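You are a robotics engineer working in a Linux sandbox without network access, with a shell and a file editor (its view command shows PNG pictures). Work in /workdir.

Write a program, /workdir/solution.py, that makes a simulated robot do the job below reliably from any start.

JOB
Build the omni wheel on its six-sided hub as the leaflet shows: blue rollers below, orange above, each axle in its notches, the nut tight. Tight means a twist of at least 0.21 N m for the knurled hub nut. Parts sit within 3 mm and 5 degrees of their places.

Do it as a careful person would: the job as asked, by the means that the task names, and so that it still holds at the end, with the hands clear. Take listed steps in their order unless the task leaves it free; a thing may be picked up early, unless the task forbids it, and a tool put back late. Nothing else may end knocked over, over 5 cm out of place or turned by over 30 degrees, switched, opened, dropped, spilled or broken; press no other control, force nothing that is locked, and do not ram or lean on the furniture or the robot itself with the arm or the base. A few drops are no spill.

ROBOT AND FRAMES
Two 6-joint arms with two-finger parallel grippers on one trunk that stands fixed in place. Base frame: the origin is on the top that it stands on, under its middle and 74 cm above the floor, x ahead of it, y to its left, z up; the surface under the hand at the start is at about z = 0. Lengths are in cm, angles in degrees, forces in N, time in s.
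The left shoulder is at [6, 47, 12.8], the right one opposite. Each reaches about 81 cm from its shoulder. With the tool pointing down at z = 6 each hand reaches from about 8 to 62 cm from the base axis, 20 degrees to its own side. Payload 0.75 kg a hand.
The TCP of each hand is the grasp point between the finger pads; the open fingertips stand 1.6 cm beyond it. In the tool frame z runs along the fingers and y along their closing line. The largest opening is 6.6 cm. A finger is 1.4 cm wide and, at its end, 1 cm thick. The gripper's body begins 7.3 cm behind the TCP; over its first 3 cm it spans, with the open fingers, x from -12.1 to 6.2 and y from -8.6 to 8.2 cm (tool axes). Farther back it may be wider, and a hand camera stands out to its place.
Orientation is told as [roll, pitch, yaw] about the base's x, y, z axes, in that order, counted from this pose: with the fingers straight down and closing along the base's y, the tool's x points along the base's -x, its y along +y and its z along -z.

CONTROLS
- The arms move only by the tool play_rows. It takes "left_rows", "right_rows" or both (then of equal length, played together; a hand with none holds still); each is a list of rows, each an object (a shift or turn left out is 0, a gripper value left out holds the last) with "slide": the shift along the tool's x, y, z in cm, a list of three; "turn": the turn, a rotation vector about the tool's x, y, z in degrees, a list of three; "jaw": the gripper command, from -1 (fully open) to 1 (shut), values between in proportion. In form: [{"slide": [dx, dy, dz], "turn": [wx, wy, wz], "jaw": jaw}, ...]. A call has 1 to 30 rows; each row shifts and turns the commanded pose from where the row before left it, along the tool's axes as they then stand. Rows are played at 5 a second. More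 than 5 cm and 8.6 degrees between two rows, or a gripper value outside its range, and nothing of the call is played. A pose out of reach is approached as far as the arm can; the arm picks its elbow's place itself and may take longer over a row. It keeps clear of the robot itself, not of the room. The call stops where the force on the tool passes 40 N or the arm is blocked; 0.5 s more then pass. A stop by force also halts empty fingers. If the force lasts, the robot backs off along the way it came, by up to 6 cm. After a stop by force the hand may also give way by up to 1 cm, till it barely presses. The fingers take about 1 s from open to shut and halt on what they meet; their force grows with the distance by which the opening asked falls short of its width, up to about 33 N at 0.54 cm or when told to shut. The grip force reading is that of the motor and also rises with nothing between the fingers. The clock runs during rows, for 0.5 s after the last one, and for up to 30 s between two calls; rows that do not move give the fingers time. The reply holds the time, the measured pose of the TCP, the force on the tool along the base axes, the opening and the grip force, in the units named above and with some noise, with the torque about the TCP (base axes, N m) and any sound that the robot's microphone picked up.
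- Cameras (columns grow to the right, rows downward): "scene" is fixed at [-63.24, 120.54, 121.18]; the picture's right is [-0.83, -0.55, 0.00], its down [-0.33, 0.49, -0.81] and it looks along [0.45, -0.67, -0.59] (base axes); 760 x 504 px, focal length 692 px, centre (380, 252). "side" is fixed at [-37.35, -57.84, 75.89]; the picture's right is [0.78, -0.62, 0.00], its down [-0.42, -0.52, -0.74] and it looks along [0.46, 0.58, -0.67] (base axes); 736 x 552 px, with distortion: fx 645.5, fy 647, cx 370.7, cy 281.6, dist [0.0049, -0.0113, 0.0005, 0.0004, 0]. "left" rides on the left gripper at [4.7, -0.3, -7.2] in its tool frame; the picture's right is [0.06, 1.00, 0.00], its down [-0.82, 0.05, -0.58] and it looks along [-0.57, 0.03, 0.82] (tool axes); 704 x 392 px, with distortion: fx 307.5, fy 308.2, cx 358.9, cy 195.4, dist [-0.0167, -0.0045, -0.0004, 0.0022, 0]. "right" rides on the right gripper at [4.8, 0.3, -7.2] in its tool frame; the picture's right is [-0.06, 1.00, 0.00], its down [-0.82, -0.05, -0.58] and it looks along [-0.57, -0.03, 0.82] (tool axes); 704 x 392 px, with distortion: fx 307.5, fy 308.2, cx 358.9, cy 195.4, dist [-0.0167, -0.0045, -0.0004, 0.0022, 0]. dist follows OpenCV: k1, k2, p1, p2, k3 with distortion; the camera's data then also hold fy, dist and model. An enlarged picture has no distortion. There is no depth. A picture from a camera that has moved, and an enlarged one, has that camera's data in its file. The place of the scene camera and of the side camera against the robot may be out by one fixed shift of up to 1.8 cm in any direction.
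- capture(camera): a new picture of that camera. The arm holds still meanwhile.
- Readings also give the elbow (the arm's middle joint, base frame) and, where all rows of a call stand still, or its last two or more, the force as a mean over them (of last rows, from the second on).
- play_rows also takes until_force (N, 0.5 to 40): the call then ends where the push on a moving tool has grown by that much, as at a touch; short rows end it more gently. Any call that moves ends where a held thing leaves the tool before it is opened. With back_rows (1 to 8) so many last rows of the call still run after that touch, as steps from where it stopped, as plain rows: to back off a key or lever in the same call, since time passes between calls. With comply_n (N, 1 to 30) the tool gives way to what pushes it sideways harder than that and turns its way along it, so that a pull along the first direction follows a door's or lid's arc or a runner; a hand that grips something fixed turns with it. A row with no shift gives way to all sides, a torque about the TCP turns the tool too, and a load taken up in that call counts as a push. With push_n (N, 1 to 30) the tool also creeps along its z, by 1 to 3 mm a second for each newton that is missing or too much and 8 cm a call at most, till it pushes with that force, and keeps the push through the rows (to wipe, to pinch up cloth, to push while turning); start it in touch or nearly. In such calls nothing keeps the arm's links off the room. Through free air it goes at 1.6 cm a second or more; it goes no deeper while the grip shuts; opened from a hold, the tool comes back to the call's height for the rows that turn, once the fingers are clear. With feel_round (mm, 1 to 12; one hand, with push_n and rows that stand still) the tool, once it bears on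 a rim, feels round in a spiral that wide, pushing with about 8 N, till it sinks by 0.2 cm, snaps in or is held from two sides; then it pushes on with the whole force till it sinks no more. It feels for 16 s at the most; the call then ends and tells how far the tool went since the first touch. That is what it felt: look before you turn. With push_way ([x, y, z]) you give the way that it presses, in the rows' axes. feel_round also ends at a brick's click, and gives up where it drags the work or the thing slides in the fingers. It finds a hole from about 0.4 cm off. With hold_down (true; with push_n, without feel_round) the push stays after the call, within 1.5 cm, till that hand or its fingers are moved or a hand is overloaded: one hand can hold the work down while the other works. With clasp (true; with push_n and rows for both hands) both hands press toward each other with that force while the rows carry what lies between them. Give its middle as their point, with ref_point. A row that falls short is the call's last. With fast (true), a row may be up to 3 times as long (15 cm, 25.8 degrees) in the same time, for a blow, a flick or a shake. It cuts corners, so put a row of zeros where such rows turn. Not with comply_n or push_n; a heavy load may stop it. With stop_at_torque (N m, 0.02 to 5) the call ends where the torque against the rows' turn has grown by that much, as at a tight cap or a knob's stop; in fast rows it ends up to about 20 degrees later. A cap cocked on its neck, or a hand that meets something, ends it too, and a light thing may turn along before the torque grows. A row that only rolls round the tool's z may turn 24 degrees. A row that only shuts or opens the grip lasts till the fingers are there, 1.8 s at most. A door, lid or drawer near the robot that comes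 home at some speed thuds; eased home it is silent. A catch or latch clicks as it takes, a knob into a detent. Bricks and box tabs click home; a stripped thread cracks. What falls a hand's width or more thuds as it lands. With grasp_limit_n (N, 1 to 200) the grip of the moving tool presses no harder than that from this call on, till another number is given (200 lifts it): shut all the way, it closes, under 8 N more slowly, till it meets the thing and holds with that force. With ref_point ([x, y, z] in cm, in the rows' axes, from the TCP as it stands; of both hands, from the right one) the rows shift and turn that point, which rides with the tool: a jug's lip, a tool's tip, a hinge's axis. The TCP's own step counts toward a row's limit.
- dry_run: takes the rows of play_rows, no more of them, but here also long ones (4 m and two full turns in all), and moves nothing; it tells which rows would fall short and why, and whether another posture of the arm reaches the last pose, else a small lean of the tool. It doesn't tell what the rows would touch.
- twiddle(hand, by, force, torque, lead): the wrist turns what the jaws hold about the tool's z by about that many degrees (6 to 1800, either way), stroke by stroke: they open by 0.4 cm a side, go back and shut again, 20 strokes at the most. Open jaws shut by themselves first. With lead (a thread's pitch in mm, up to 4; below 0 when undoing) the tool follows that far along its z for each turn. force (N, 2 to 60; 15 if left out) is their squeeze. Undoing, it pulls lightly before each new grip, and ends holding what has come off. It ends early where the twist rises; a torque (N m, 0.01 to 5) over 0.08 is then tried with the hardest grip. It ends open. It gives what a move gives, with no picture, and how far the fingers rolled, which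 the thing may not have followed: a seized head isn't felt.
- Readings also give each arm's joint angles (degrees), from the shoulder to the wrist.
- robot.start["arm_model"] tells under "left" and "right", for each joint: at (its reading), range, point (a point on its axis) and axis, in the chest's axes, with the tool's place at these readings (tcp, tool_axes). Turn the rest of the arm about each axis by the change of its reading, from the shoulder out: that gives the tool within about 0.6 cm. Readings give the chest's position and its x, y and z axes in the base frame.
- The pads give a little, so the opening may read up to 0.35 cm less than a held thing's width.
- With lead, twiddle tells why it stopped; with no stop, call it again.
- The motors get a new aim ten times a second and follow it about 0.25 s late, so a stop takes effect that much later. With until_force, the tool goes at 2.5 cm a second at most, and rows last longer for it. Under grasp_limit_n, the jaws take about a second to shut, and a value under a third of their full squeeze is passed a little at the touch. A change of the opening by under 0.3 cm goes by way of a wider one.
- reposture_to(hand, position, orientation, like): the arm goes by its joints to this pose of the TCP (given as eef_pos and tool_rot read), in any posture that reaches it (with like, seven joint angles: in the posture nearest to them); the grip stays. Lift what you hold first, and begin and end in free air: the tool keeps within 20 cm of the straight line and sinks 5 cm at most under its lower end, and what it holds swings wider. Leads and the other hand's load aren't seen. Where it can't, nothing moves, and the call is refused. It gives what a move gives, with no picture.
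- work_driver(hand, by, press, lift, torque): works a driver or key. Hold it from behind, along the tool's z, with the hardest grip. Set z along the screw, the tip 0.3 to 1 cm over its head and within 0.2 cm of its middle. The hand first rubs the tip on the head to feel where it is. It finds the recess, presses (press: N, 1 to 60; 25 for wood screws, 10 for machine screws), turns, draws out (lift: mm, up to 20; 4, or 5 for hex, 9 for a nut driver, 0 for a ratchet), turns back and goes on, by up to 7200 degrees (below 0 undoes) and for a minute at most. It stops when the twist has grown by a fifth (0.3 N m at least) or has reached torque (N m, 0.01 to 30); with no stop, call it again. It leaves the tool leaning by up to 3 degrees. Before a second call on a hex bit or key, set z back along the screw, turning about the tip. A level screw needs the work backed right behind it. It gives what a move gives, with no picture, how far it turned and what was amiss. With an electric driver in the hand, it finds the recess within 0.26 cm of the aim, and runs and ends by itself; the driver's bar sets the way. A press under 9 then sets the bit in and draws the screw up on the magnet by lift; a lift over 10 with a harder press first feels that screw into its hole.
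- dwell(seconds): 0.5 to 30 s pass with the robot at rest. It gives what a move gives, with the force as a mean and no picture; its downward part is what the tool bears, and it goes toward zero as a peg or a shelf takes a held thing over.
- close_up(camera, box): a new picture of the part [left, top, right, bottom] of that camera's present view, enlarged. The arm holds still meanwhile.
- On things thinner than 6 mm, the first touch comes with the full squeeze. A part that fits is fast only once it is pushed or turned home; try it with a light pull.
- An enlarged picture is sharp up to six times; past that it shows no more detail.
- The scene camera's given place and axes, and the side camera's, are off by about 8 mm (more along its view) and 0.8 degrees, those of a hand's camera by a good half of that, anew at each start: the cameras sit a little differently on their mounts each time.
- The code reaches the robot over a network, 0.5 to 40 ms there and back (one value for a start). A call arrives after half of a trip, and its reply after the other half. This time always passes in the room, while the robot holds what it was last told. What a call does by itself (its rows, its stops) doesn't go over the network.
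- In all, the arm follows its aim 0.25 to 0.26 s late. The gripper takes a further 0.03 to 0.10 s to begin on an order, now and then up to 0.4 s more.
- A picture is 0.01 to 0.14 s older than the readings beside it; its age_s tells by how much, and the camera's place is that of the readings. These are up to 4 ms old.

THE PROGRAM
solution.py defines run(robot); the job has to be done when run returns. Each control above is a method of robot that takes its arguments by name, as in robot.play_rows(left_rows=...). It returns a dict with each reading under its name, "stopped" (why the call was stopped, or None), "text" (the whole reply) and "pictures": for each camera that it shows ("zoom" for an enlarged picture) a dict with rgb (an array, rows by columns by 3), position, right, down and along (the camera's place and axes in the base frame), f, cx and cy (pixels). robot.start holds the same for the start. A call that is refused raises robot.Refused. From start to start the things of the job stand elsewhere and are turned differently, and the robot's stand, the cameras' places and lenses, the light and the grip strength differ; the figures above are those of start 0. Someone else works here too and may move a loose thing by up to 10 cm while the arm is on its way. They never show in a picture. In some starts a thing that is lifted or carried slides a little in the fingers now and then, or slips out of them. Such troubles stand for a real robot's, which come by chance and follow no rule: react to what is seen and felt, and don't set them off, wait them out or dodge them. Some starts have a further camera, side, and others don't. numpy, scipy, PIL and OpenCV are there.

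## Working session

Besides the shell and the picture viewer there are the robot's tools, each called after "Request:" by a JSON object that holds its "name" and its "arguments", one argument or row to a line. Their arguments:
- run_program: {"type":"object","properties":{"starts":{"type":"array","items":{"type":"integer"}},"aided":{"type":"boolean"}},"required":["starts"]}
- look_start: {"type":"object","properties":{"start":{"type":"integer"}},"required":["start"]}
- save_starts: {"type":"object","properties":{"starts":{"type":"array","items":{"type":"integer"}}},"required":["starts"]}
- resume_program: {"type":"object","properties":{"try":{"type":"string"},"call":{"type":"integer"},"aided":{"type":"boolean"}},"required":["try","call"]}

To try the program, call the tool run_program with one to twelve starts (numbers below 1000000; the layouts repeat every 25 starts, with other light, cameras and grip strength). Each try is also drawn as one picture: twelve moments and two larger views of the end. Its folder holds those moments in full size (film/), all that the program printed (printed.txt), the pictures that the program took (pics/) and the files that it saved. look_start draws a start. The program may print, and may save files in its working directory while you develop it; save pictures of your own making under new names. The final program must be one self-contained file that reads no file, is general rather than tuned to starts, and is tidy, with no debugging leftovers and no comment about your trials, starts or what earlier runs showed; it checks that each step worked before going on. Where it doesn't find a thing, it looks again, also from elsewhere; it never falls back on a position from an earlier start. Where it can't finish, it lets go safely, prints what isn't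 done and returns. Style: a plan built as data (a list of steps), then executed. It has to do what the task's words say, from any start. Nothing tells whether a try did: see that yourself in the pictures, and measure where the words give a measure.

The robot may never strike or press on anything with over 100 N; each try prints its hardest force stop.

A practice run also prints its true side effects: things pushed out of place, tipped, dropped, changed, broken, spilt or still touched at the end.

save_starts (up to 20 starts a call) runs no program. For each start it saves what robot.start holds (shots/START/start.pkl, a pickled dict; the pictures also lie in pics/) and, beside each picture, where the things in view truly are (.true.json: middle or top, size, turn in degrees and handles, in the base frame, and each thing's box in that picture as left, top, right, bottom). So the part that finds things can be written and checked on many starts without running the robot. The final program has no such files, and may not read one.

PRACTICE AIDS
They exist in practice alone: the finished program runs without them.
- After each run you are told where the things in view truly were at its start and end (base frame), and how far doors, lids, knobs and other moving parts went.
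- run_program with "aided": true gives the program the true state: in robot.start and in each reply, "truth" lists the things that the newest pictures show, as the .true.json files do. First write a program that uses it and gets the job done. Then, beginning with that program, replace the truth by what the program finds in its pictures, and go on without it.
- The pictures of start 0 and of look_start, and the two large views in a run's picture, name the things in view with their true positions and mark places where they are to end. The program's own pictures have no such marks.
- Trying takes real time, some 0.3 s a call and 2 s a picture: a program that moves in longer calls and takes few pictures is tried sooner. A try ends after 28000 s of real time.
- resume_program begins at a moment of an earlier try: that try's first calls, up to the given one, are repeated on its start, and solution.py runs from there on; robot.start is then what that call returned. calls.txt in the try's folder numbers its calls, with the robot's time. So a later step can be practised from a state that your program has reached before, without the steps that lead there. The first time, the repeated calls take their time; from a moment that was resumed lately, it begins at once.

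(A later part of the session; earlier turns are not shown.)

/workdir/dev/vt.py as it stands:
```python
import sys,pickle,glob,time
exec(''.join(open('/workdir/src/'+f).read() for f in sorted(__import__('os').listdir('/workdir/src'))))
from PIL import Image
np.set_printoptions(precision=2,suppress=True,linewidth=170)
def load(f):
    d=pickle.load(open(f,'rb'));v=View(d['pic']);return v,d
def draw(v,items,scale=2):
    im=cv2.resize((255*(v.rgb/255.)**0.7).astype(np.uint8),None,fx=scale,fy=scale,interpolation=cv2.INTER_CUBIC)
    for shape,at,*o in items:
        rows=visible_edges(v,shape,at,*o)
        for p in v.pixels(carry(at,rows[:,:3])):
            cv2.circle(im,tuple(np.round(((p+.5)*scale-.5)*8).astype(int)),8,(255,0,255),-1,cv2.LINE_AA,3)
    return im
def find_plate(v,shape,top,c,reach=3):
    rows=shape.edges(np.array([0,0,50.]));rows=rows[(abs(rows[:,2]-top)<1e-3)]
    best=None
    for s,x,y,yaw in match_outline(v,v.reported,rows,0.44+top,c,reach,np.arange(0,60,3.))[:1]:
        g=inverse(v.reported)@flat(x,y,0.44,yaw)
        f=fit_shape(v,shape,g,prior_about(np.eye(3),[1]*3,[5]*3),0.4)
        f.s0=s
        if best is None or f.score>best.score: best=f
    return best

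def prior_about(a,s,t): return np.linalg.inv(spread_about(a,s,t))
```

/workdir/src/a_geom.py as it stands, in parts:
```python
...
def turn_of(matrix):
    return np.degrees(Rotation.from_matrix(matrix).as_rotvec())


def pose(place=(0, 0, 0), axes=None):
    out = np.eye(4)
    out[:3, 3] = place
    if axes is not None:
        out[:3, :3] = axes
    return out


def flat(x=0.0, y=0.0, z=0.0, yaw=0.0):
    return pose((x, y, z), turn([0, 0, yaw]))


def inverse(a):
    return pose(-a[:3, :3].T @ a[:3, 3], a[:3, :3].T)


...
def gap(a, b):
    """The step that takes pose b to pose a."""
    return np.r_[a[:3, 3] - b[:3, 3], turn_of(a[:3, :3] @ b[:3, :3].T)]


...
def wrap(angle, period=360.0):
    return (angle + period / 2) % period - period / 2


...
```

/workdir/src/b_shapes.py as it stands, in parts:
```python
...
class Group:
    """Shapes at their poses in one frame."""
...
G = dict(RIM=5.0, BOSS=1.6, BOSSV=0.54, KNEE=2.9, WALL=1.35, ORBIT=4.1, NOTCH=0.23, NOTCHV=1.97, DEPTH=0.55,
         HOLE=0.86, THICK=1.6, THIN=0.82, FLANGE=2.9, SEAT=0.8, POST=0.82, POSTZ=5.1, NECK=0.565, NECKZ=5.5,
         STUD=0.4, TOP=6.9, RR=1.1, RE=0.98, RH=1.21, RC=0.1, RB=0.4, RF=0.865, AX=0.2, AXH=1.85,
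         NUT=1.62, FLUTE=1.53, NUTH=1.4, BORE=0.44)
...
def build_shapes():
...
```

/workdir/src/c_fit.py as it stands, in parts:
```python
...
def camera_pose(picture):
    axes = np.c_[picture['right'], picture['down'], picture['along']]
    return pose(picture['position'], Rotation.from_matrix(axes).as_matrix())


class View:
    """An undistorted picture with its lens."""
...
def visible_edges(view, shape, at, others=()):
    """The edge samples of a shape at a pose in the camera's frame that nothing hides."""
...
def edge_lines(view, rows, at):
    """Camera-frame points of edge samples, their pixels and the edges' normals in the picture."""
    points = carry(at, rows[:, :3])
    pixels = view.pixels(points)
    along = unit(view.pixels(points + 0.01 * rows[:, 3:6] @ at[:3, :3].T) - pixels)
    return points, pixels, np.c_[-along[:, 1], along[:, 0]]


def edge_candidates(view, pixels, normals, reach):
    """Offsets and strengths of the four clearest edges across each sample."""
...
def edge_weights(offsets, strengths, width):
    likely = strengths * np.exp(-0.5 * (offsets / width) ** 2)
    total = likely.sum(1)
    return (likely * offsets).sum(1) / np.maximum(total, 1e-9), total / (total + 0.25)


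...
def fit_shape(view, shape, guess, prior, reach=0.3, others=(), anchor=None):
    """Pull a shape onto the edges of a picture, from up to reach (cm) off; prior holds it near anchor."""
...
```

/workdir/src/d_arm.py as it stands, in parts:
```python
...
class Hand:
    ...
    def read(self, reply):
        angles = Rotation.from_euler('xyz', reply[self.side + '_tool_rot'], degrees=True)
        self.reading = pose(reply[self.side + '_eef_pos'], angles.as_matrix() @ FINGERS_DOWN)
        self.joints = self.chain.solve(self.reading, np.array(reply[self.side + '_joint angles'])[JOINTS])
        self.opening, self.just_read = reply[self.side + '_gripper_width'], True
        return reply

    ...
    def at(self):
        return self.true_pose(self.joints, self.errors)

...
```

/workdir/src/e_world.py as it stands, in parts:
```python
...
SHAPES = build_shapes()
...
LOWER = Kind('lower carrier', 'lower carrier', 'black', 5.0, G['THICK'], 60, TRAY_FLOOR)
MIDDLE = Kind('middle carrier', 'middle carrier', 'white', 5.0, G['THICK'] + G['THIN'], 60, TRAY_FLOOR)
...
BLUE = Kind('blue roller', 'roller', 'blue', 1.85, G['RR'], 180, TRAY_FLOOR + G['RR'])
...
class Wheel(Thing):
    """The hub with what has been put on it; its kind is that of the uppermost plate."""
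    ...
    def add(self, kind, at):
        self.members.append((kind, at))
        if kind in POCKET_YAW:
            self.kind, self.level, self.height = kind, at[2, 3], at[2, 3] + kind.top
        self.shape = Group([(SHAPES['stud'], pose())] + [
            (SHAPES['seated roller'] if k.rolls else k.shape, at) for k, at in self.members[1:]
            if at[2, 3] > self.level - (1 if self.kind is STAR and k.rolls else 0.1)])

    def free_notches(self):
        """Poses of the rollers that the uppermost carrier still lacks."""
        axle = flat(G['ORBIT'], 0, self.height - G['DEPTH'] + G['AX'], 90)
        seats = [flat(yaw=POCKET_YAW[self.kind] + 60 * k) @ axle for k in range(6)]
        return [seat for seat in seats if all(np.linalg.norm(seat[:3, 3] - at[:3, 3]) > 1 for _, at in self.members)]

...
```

```bash
cd /workdir; cat > dev/t12.py <<'EOF'
exec(open('/workdir/dev/vt.py').read())
import json
def pic(f):
    d=json.load(open(f+'.json'));d['rgb']=np.array(Image.open(f+'.png').convert('RGB'));return View(d),camera_pose(d)
if __name__=='__main__':
  j=json.load(open(glob.glob('/workdir/shots/3/**/*scene*.true.json',recursive=True)[0]));print(str(j)[:900])
  fs=sorted(glob.glob('/workdir/runs/021_start3/pics/*.png'));ims=[]
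  for f in fs[-2:]:
    v,c=pic(f[:-4])
    best=None
    for dx in (-1,-.5,0,.5,1):
     for dy in (-1,-.5,0,.5,1):
      for yaw in (40,46):
        g=inverse(c)@flat(17.4+dx,-.4+dy,2.4,yaw);F=fit_shape(v,MIDDLE.shape,g,prior_about(np.eye(3),[1]*3,[4]*3),.4)
        if best is None or F.score>best.score: best=F
    F=fit_shape(v,MIDDLE.shape,best.at,prior_about(np.eye(3),[1]*3,[4]*3),.1);print(f,F.score,(c@F.at)[:3,3])
    for dz in (-.3,-.15,0,.15,.3):
        g=F.at@flat(z=-2.4+dz);P=fit_shape(v,SHAPES['post'],g,prior_about(g[:3,:3],[.04,.04,.3],[.3,.3,3]),.12,[(MIDDLE.shape,F.at)]);print('  ',dz,'%.2f'%P.score,P.count,gap(inverse(F.at)@P.at,flat(z=-2.4)))
    ims.append(draw(v,[(MIDDLE.shape,F.at),(SHAPES['post'],F.at@flat(z=-2.4),[(MIDDLE.shape,F.at)])]))
  Image.fromarray(np.vstack(ims)).save('/workdir/v/m.png')
EOF
python dev/t12.py
```

```text
{'time_s': 0.0, 'things': [{'name': 'six-sided hub', 'centre': [17.4, -1.0, 3.5], 'size': [5.8, 5.8, 6.9], 'yaw': -77.0, 'tilt': 0, 'foot_top_z': [0.0, 6.9], 'box': [394, 258, 421, 291]}, {'name': 'lower carrier', 'centre': [18.2, 21.8, 1.2], 'size': [9.5, 10.0, 1.6], 'yaw': -83.0, 'tilt': 0, 'foot_top_z': [0.4, 2.0], 'box': [308, 328, 360, 379]}, {'name': 'middle carrier', 'centre': [16.5, -14.5, 1.6], 'size': [10.0, 10.0, 2.4], 'yaw': -82.0, 'tilt': 0, 'foot_top_z': [0.4, 2.9], 'box': [423, 219, 469, 259]}, {'name': 'star cover', 'centre': [18.3, -27.0, 0.8], 'size': [10.0, 9.5, 0.8], 'yaw': -82.0, 'tilt': 0, 'foot_top_z': [0.4, 1.3], 'box': [446, 190, 489, 222]}, {'name': 'blue roller', 'centre': [3.1, 32.8, 1.5], 'size': [3.7, 2.2, 2.2], 'yaw': -83.0, 'tilt': 0, 'foot_top_z': [0.4, 2.6], 'box': [355, 436, 372, 457]}, {'name': 'blue roller', 'centre': [4.0, 25.9, 1.5], 'size': [3.7, 2
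/workdir/runs/021_start3/pics/308_zoom.png 0.6106051259352223 [17.52 -0.94  1.97]
   -0.3 0.81 123 [-0.04 -0.02 -0.07 -0.11  0.01  0.25]
   -0.15 0.82 123 [-0.04 -0.02 -0.07 -0.1   0.01  0.24]
   0 0.81 123 [-0.04 -0.01 -0.07 -0.11  0.02  0.28]
   0.15 0.82 123 [-0.04 -0.02 -0.07 -0.11  0.01  0.24]
   0.3 0.52 127 [-0.01 -0.01  0.03  0.01 -0.22  0.13]
/workdir/runs/021_start3/pics/312_zoom.png 0.7997943662793702 [17.62 -1.3   1.89]
   -0.3 0.75 131 [ 0.02  0.04 -0.08 -0.27  0.15 -0.14]
   -0.15 0.74 131 [ 0.02  0.04 -0.08 -0.28  0.14 -0.13]
   0 0.76 131 [ 0.02  0.03 -0.07 -0.28  0.14 -0.31]
   0.15 0.75 131 [ 0.02  0.03 -0.05 -0.24  0.12 -0.18]
   0.3 0.74 131 [ 0.02  0.03 -0.06 -0.25  0.11 -0.13]
```

View /workdir/v/m.png

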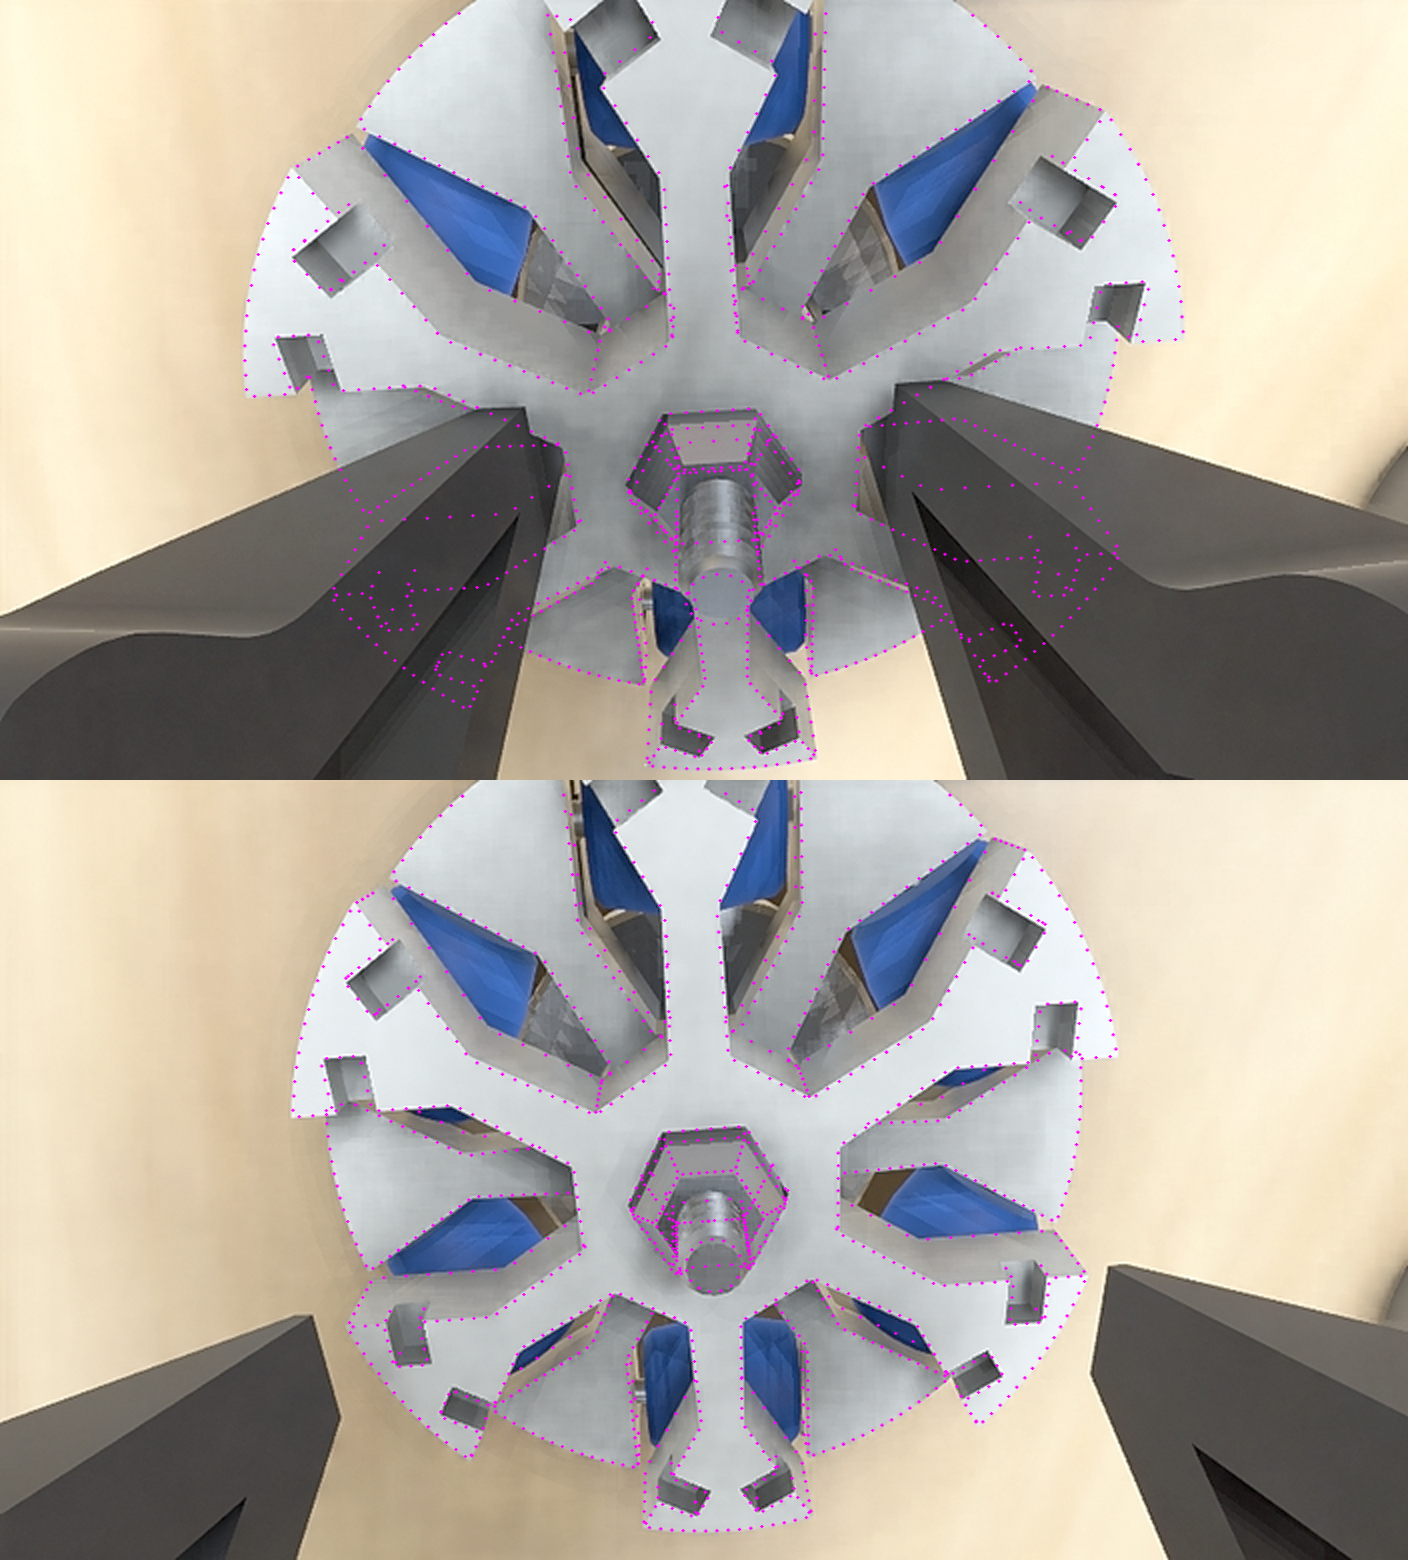

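```bash
cd /workdir; cat > dev/t13.py <<'EOF'
exec(open('/workdir/dev/t12.py').read().split("if __name__")[0])
fs=sorted(glob.glob('/workdir/runs/021_start3/pics/*.png'));ims=[]
W=Wheel(pose(),None);W.add(LOWER,flat(z=.8))
for s in W.free_notches(): W.add(BLUE,s)
def best(v,c,shape,x,y,z,yaw):
    b=None
    for dx in (-1,-.5,0,.5,1):
     for dy in (-1,-.5,0,.5,1):
        g=inverse(c)@flat(x+dx,y+dy,z,yaw);F=fit_shape(v,shape,g,prior_about(np.eye(3),[1]*3,[4]*3),.4)
        if b is None or F.score>b.score: b=F
    return fit_shape(v,shape,b.at,prior_about(np.eye(3),[1]*3,[4]*3),.1)
v,c=pic(fs[-6][:-4]);F=best(v,c,W.shape,17.4,-1,-.4,43);print(fs[-6],F.score,(c@F.at)[:3,3],turn_of((c@F.at)[:3,:3]))
ims.append(draw(v,[(W.shape,F.at)]))
for name,shape,at in [('lower',LOWER.shape,flat(z=.8)),('post',SHAPES['post'],pose()),('rollers',Group([(BLUE.shape,a) for k,a in W.members[2:]]),pose())]:
    P=fit_shape(v,shape,F.at@at,prior_about(np.eye(3),[1]*3,[.3]*3),.1,[(W.shape,F.at)]);print(name,P.score,gap(inverse(F.at)@P.at,at))
v,c=pic(fs[-5][:-4]);F=best(v,c,MIDDLE.shape,16.7,-14.8,0,38);print(F.score,(c@F.at)[:3,3],turn_of((c@F.at)[:3,:3]))
v,c=pic(fs[-1][:-4]);F=best(v,c,MIDDLE.shape,17.5,-1.2,2,43);print(F.score,(c@F.at)[:3,3],turn_of((c@F.at)[:3,:3]))
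Image.fromarray(np.vstack(ims)).save('/workdir/v/m.png')
EOF
python dev/t13.py; tail -12 runs/021_start3/log.txt | cut -c1-200
```

```text
/workdir/runs/021_start3/pics/289_zoom.png 0.7417162244030776 [17.85 -1.33 -0.78] [-2.31  0.42 40.57]
lower 0.813041539845125 [-0.03 -0.04  0.11 -0.03 -0.18 -0.11]
post 0.8078605768894553 [-0.03 -0.09  0.09 -0.25 -0.15  0.01]
rollers 0.788448707100289 [ 0.04  0.07 -0.16 -0.27  0.15  0.17]
0.8398996172665482 [ 16.93 -14.79  -0.13] [-2.07 -0.05 36.14]
0.7997528985239762 [17.62 -1.3   1.89] [-2.26 -0.4  40.37]
<run_path>.Trouble: the middle carrier is not home

[68 c278 t318] [ 0.07  0.34 -0.54 -0.1   1.81 -2.63  0.64  0.24  0.08 -0.   -0.22 -0.08  0.45  0.26 -0.28 -0.48 -0.49] 
 [[-0.05  0.18 -0.01  0.07  0.09 -0.07]
 [ 1.    1.53  1.3   1.24  0.95  1.  ]
 [ 0.27 -0.06  0.35  0.07  0.09  0.18]
 [ 0.    0.79  0.24  0.02  0.04  0.  ]]
[68 c278 t318] [-0.13  0.3  -1.01  1.27 -0.77 -3.03  1.05  0.71  0.03  0.02 -0.1   0.22 -0.14 -0.21  0.05 -0.81  0.31] 
 [[-0.06  0.03 -0.22 -0.01  0.08 -0.15]
 [ 1.    1.11  1.3   1.    1.    1.  ]
 [ 0.33  0.2   0.32  0.06  0.05  0.29]
 [ 0.    0.48  0.23 -0.    0.   -0.  ]]
```

View /workdir/v/m.png

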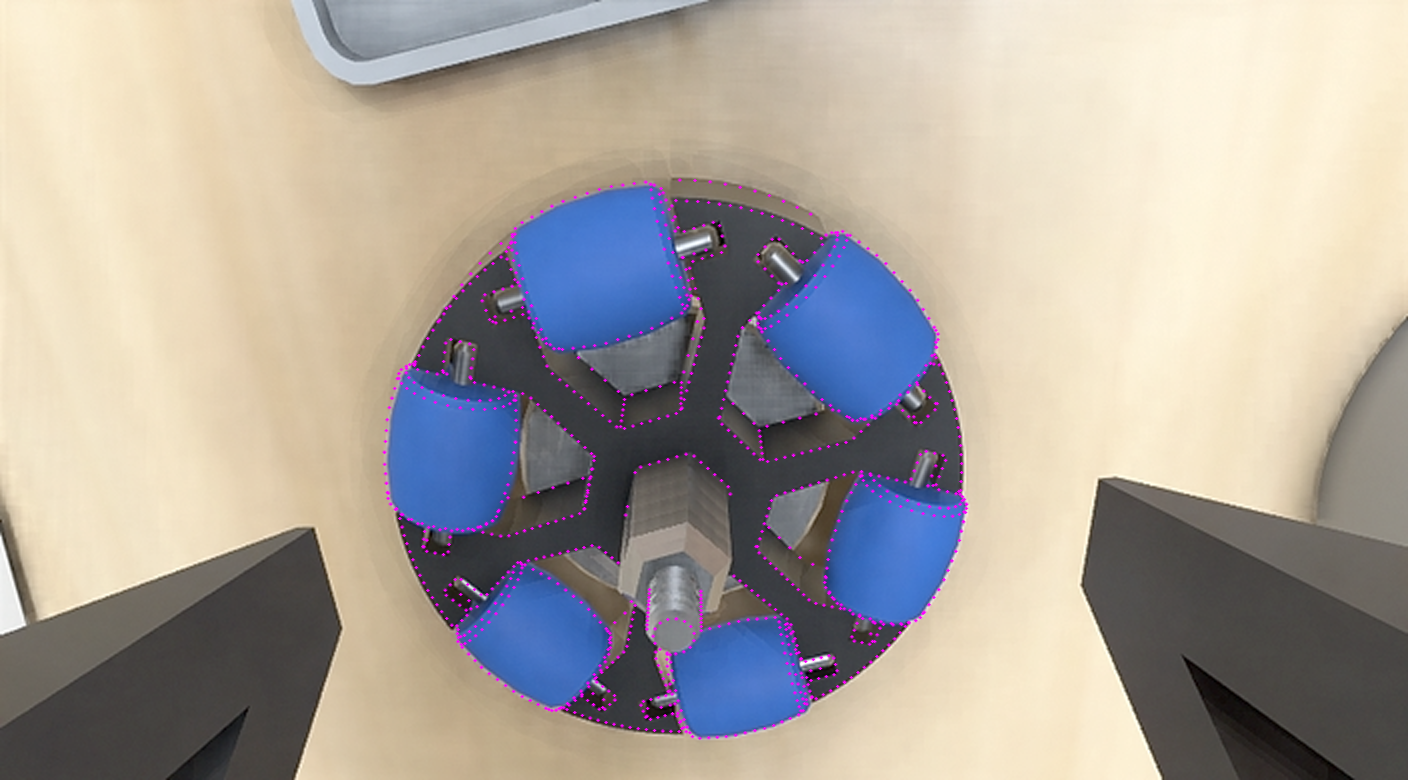

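```bash
cd /workdir; cat > dev/t14.py <<'EOF'
exec(open('/workdir/dev/t13.py').read().split("v,c=pic(fs[-6]")[0])
P=[]
for f,x,y,z,yaw in ((fs[-5],16.7,-14.8,0,38),(fs[-1],17.5,-1.2,2,43)):
    v,c=pic(f[:-4]);P.append((v,best(v,c,MIDDLE.shape,x,y,z,yaw).at))
def residual(shape,v,at,sel):
    rows=visible_edges(v,shape,at);rows=rows[sel(rows)]
    pts,pix,n=edge_lines(v,rows,at);o,s=edge_candidates(v,pix,n,4);return edge_weights(o,s,0.9)[1].sum()/len(rows)
def near_notch(rows):
    a=np.radians(wrap(np.degrees(np.arctan2(rows[:,1],rows[:,0]))-30,60));r=np.hypot(rows[:,0],rows[:,1])
    return (abs(r*np.cos(a)-4.07)<.4)&(abs(r*np.sin(a))>1.4)&(abs(r*np.sin(a))<2.1)&(rows[:,2]>1.5)
import functools
line_samples=functools.partial(line_samples)
for key,vals in (('ORBIT',(3.99,4.02,4.05,4.08,4.11)),('NOTCH',(.2,.23,.25,.27,.3)),('ORBIT',(4.02,4.04,4.06,4.08,4.1)),('NOTCHV',(1.9,1.94,1.98,2.02,2.06))):
    res=[]
    for val in vals:
        G[key]=val;sh=build_shapes()['middle carrier'];res.append([residual(sh,v,at,near_notch) for v,at in P])
    res=np.array(res);G[key]=vals[res.sum(1).argmax()];print(key,vals,res.T)
ims=[draw(v,[(build_shapes()['middle carrier'],at)],4) for v,at in P]
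Image.fromarray(np.hstack([ims[1][100:800,550:1250],ims[1][100:800,1650:2350]])).save('/workdir/v/m.png')
EOF
python dev/t14.py
```

```text
ORBIT (3.99, 4.02, 4.05, 4.08, 4.11) [[0.45 0.65 0.74 0.69 0.51]
 [0.29 0.58 0.75 0.61 0.37]]
NOTCH (0.2, 0.23, 0.25, 0.27, 0.3) [[0.63 0.74 0.74 0.67 0.42]
 [0.49 0.75 0.75 0.6  0.3 ]]
ORBIT (4.02, 4.04, 4.06, 4.08, 4.1) [[0.65 0.73 0.74 0.69 0.58]
 [0.58 0.72 0.73 0.61 0.43]]
NOTCHV (1.9, 1.94, 1.98, 2.02, 2.06) [[0.6  0.73 0.73 0.54 0.42]
 [0.55 0.72 0.71 0.51 0.4 ]]
```

View /workdir/v/m.png

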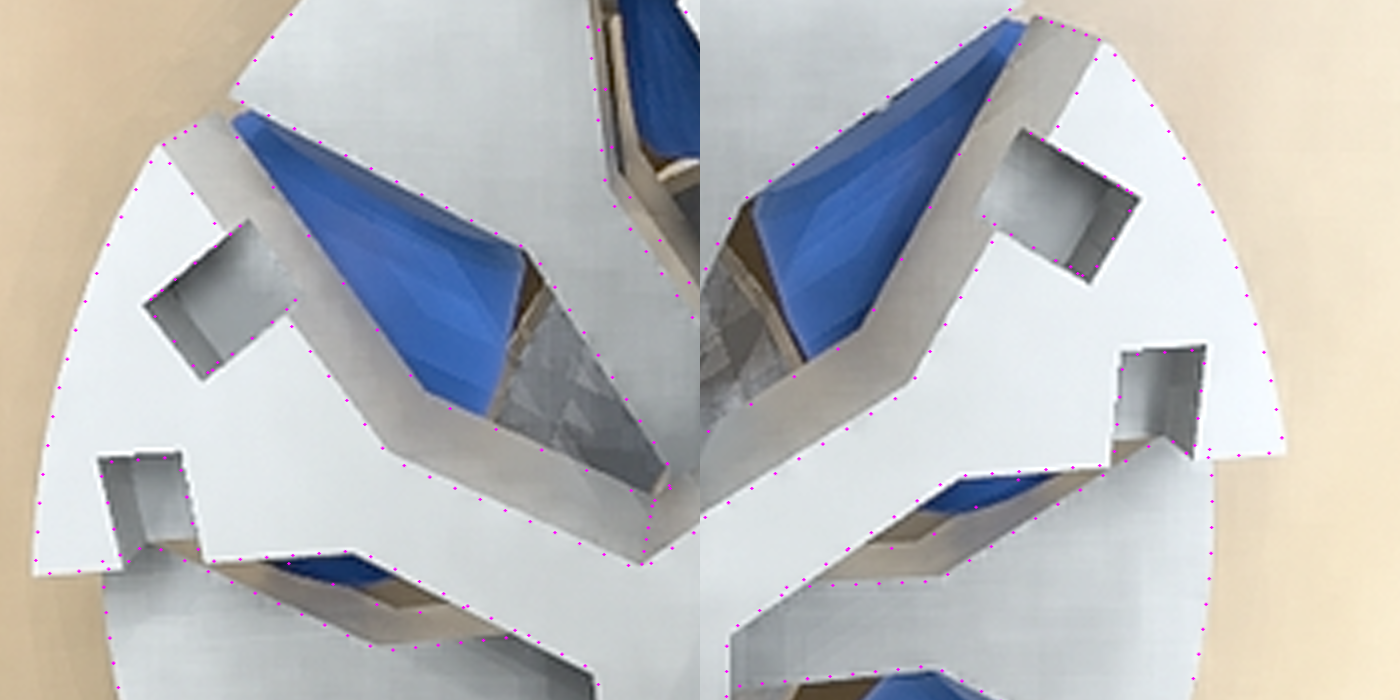

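```bash
cd /workdir; ls; wc -l src/*.py dev/*.py; cat mk.sh lg.sh
```

```text
dev
lg.sh
mk.sh
mont.py
pics
runs
shots
solution.py
src
start0
tri.py
v
    70 src/a_geom.py
   224 src/b_shapes.py
   184 src/c_fit.py
   223 src/d_arm.py
   146 src/e_world.py
   178 src/f_sight.py
   384 src/g_job.py
    40 dev/base.py
    22 dev/e1.py
    18 dev/e10.py
    11 dev/e11.py
    18 dev/e12.py
    32 dev/e2.py
    37 dev/e3.py
    31 dev/e4.py
    17 dev/e5.py
    35 dev/e6.py
    50 dev/e7.py
    24 dev/e8.py
    13 dev/e9.py
    88 dev/hooks.py
    21 dev/kin.py
    16 dev/rect.py
     9 dev/t1.py
    76 dev/t10.py
    12 dev/t11.py
    20 dev/t12.py
    18 dev/t13.py
    19 dev/t14.py
    16 dev/t2.py
    29 dev/t3.py
    16 dev/t4.py
    17 dev/t5.py
    49 dev/t6.py
    19 dev/t7.py
    11 dev/t8.py
    10 dev/t9.py
    24 dev/vt.py
  2227 total
#!/bin/bash
cd /workdir; cat src/*.py dev/hooks.py dev/$1.py > solution.py
#!/bin/bash
grep -E "STEP|OFFSET|TRUTH|grasp|Trouble|Error|!!|sound|False|TWIST|NOTE" /workdir/runs/$1/log.txt | cut -c1-${2:-260}
```

```bash
cd /workdir; cat src/a_geom.py src/b_shapes.py
```

```text
import copy
import itertools

import cv2
import numpy as np
from scipy.spatial.transform import Rotation

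cv2.setNumThreads(1)
UP = np.array([0.0, 0.0, 1.0])


# ---------------------------------------------------------------- poses

def unit(v):
    return v / np.maximum(np.linalg.norm(v, axis=-1, keepdims=True), 1e-12)


def turn(vector):
    """Rotation matrix of a rotation vector in degrees."""
    return cv2.Rodrigues(np.radians(vector))[0]


def turn_of(matrix):
    return np.degrees(Rotation.from_matrix(matrix).as_rotvec())


def pose(place=(0, 0, 0), axes=None):
    out = np.eye(4)
    out[:3, 3] = place
    if axes is not None:
        out[:3, :3] = axes
    return out


def flat(x=0.0, y=0.0, z=0.0, yaw=0.0):
    return pose((x, y, z), turn([0, 0, yaw]))


def inverse(a):
    return pose(-a[:3, :3].T @ a[:3, 3], a[:3, :3].T)


def carry(a, points):
    return np.asarray(points) @ a[:3, :3].T + a[:3, 3]


def nudged(a, step):
    """The pose shifted by step[:3] and turned about its own origin by step[3:], in the outer axes."""
    return pose(a[:3, 3] + step[:3], turn(step[3:]) @ a[:3, :3])


def gap(a, b):
    """The step that takes pose b to pose a."""
    return np.r_[a[:3, 3] - b[:3, 3], turn_of(a[:3, :3] @ b[:3, :3].T)]


def yaw_of(a):
    return np.degrees(np.arctan2(a[1, 0], a[0, 0]))


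def tilt_of(a):
    return np.degrees(np.arccos(np.clip(a[2, 2], -1, 1)))


def wrap(angle, period=360.0):
    return (angle + period / 2) % period - period / 2


def raised(a, height):
    return pose((0, 0, height)) @ a


# ---------------------------------------------------------------- shapes of the parts

def line_samples(a, b, normal, spacing=0.16):
    """Rows of [point, tangent, outward direction] along a straight edge."""
    a, b = np.array(a, float), np.array(b, float)
    count = max(1, int(round(np.linalg.norm(b - a) / spacing)))
    points = a + np.outer((np.arange(count) + 0.5) / count, b - a)
    return np.hstack([points, np.tile(np.r_[unit(b - a), unit(np.array(normal, float))], (count, 1))])


def moved_samples(a, rows):
    return np.hstack([carry(a, rows[:, :3]), rows[:, 3:6] @ a[:3, :3].T, rows[:, 6:] @ a[:3, :3].T])


class Prism:
    """Closed outlines (solid on their left) drawn up from z0 to z1."""
    CELL, HALF = 0.02, 5.3

    def __init__(self, outlines, z0, z1, top=True, foot=True, upright=True):
        self.z0, self.z1 = z0, z1
        side = int(2 * self.HALF / self.CELL)
        self.mask = np.zeros((side, side), np.uint8)
        cv2.fillPoly(self.mask, [np.round(((o + self.HALF) / self.CELL - 0.5) * 8).astype(np.int32)
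                                 for o in outlines], 1, shift=3)
        rows = []
        for outline in outlines:
            for before, a, b in zip(np.roll(outline, 1, 0), outline, np.roll(outline, -1, 0)):
                out, out_before = (unit(np.array([d[1], -d[0], 0])) for d in (b - a, a - before))
                if top:
                    rows.append(line_samples([*a, z1], [*b, z1], out + UP))
                if foot:
                    rows.append(line_samples([*a, z0], [*b, z0], out + 0.1 * UP, 0.3))
                if upright and out @ out_before < 0.8:
                    rows.append(line_samples([*a, z0], [*a, z1], out + out_before, 0.25))
        self.rows = np.vstack(rows)

    def edges(self, eye):
        return self.rows

    def holds(self, points):
        inside = (points[:, 2] > self.z0) & (points[:, 2] < self.z1)
        cells = np.clip(((points[inside, :2] + self.HALF) / self.CELL).astype(int), 0, len(self.mask) - 1)
        inside[inside] = self.mask[cells[:, 1], cells[:, 0]] > 0
        return inside


class Lathe:
    """A profile of (z, radius) turned about z; the rings listed show as edges."""

    def __init__(self, profile, rings, bore=0.0, spacing=0.12):
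        self.z, self.r = np.array(profile, float).T
        self.bore, self.spacing = bore, spacing
        rows = [np.zeros((0, 9))]
        for z, r, outward, upward in rings:
            angle = np.linspace(0, 2 * np.pi, max(12, int(2 * np.pi * r / spacing)), endpoint=False)
            radial = np.c_[np.cos(angle), np.sin(angle), 0 * angle]
            rows.append(np.hstack([r * radial + z * UP, np.cross(UP, radial), unit(outward * radial + upward * UP)]))
        self.rows = np.vstack(rows)

    def edges(self, eye):
        rows = [self.rows]
        for z0, z1, r0, r1 in zip(self.z, self.z[1:], self.r, self.r[1:]):
            slope = (r1 - r0) / (z1 - z0)
            cosine = (r0 + slope * (eye[2] - z0)) / max(np.hypot(eye[0], eye[1]), 1e-6)
            if abs(cosine) < 1 and z1 - z0 > self.spacing:
                for angle in np.arctan2(eye[1], eye[0]) + np.arccos(cosine) * np.array([-1, 1]):
                    radial = np.array([np.cos(angle), np.sin(angle), 0])
                    rows.append(line_samples(r0 * radial + z0 * UP, r1 * radial + z1 * UP,
                                             radial - slope * UP, self.spacing))
        return np.vstack(rows)

    def holds(self, points):
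        radius = np.hypot(points[:, 0], points[:, 1])
        return (radius < np.interp(points[:, 2], self.z, self.r, left=0, right=0)) & (radius >= self.bore)


class Wire:
    """Bare edges that hide nothing."""

    def __init__(self, rows):
        self.rows = np.vstack(rows)

    def edges(self, eye):
        return self.rows

    def holds(self, points):
        return np.zeros(len(points), bool)


class Screen:
    """A shape that hides what lies behind it and shows no edges of its own."""

    def __init__(self, shape):
        self.holds = shape.holds

    def edges(self, eye):
        return np.zeros((0, 9))


class Group:
    """Shapes at their poses in one frame."""

    def __init__(self, members):
        self.members = [(shape, at, inverse(at)) for shape, at in members]

    def edges(self, eye):
        return np.vstack([moved_samples(at, shape.edges(carry(back, eye))) for shape, at, back in self.members])

    def holds(self, points):
        return np.any([shape.holds(carry(back, points)) for shape, at, back in self.members], axis=0)


def six_times(points):
    return np.vstack([np.array(points) @ turn([0, 0, 60 * k])[:2, :2].T for k in range(6)])


def hexagon(apothem, yaw=0.0):
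    """Hexagon with a flat toward the given direction."""
    angle = np.radians(yaw + 30 + 60 * np.arange(6))
    return apothem / np.cos(np.pi / 6) * np.c_[np.cos(angle), np.sin(angle)]


G = dict(RIM=5.0, BOSS=1.6, BOSSV=0.54, KNEE=2.9, WALL=1.35, ORBIT=4.1, NOTCH=0.23, NOTCHV=1.97, DEPTH=0.55,
         HOLE=0.86, THICK=1.6, THIN=0.82, FLANGE=2.9, SEAT=0.8, POST=0.82, POSTZ=5.1, NECK=0.565, NECKZ=5.5,
         STUD=0.4, TOP=6.9, RR=1.1, RE=0.98, RH=1.21, RC=0.1, RB=0.4, RF=0.865, AX=0.2, AXH=1.85,
         NUT=1.62, FLUTE=1.53, NUTH=1.4, BORE=0.44)


def star_outline(notched):
    """Outline of a six-armed plate with a roller pocket toward +x."""
    g = G
    side = [(g['BOSS'], g['BOSSV']), (g['KNEE'], g['WALL'])]
    if notched:
        side += [(g['ORBIT'] - g['NOTCH'], g['WALL']), (g['ORBIT'] - g['NOTCH'], g['NOTCHV']),
                 (g['ORBIT'] + g['NOTCH'], g['NOTCHV']), (g['ORBIT'] + g['NOTCH'], g['WALL'])]
    corner = np.arcsin(g['WALL'] / g['RIM'])
    arc = [(g['RIM'] * np.cos(a), g['RIM'] * np.sin(a)) for a in np.linspace(corner, np.pi / 3 - corner, 6)]
    other = (np.array(side) * [1, -1])[::-1] @ turn([0, 0, 60])[:2, :2].T
    return six_times(np.vstack([side, arc, other]))


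def plate(z0, z1, yaw, notched):
    """A six-armed plate whose pockets stand at yaw from the flats of its hole."""
    hole = hexagon(G['HOLE'], -yaw)[::-1]
    if not notched:
        return [(Prism([star_outline(False), hole], z0, z1), flat(yaw=yaw))]
    floor = z1 - G['DEPTH']
    return [(Prism([star_outline(False), hole], z0, floor, top=False), flat(yaw=yaw)),
            (Prism([star_outline(True), hole], floor, z1, foot=False), flat(yaw=yaw))]


def hub_parts():
    g = G
    flange = Lathe([(0, g['FLANGE']), (g['SEAT'], g['FLANGE'])],
                   [(g['SEAT'] - 0.04, g['FLANGE'] - 0.03, 1, 1), (0.05, g['FLANGE'], 1, 0)])
    post = Prism([hexagon(g['POST'])], g['SEAT'], g['POSTZ'])
    low, high = hexagon(g['POST']), hexagon(g['NECK'])
    lead = Wire([line_samples([*a, g['POSTZ']], [*b, g['NECKZ']], [*a, 1], 0.1) for a, b in zip(low, high)]
                + [line_samples([*a, g['NECKZ']], [*b, g['NECKZ']], UP, 0.1) for a, b in zip(high, np.roll(high, 1, 0))])
    cone = Lathe([(g['POSTZ'], g['POST'] - 0.02), (g['NECKZ'], g['NECK'] - 0.02)], [], spacing=9)
    stud = Lathe([(g['NECKZ'], g['STUD']), (g['TOP'] - 0.1, g['STUD']), (g['TOP'], g['STUD'] - 0.1)],
                 [(g['TOP'], g['STUD'] - 0.1, 1, 2)])
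    return flange, post, lead, cone, stud


def roller_shape(spacing=0.08):
    """A barrel on its axle, along x."""
    g = G
    shoulder = g['RH'] - g['RC']
    half = [(g['RB'], g['RR']), (shoulder, g['RE']), (g['RH'], g['RF'])]
    barrel = Lathe([(-z, r) for z, r in half[::-1]] + half,
                   [(s * g['RH'], g['RF'], 1, 2 * s) for s in (-1, 1)]
                   + [(s * shoulder, g['RE'], 1, 0.5 * s) for s in (-1, 1)], spacing=spacing)
    axle = Lathe([(-g['AXH'] + 0.1, g['AX']), (g['AXH'] - 0.1, g['AX'])], [], spacing=spacing)
    along_x = pose(axes=turn([0, 90, 0]))
    return Group([(barrel, along_x), (axle, along_x)])


def nut_shape():
    g = G
    angle = np.radians(np.arange(0, 360, 20)[:, None] + [-2.5, 2.5, 7.5, 12.5]).ravel()
    rim = np.tile([g['NUT'], g['NUT'], g['FLUTE'], g['FLUTE']], 18)[:, None] * np.c_[np.cos(angle), np.sin(angle)]
    bore = g['BORE'] * np.c_[np.cos(angle), np.sin(angle)][::-2]
    return Prism([rim, bore], 0, g['NUTH'], foot=False, upright=False)


FINGER_SHELL = np.array([0.38, 0.0, -0.08])


def finger_edges(opening):
    """The fingers' outlines as their own camera sees them."""
    rows = []
    for side in (-1, 1):
        near, far = np.array([[0.505, side * opening / 2, 0], [-0.505, side * opening / 2, 0]]) + FINGER_SHELL
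        back = near + [0, side * 0.15, 0]
        rows += [line_samples(near, far, UP, 0.05),
                 line_samples(back, back + 2.5 * np.array([0.207, side * 0.436, -1]), UP, 0.08),
                 line_samples(far, far + 2.5 * np.array([-0.329, side * 0.089, -1]), UP, 0.08)]
    return Wire(rows)


def finger_bodies(opening):
    """Convex bodies that cover the fingers in their own camera's picture."""
    corners = np.array([[0.51, 0, 0], [0.51, 0.15, 0], [-0.51, 0, 0], [1.65, 2.45, -5.3], [1.9, 12, -5.3],
                        [-3.15, 0.7, -8], [-3.15, 12, -8]]) + FINGER_SHELL + [0, opening / 2, 0]
    return [corners, corners * [1, -1, 1]]


def build_shapes():
    g = G
    flange, post, lead, cone, stud = hub_parts()
    return {
        'hub': Group([(shape, pose()) for shape in (flange, post, lead, cone, stud)]),
        'post': Group([(shape, pose()) for shape in (post, lead, cone, stud)]),
        'stud': Group([(shape, pose()) for shape in (Screen(post), cone, stud)]),
        'lower carrier': Group(plate(0, g['THICK'], 0, True)),
        'middle carrier': Group(plate(0, g['THIN'], 0, False) + plate(g['THIN'], g['THIN'] + g['THICK'], 30, True)),
        'star cover': Group(plate(0, g['THIN'], 30, False)),
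        'roller': roller_shape(),
        'seated roller': roller_shape(0.2),
        'nut': nut_shape(),
    }
```

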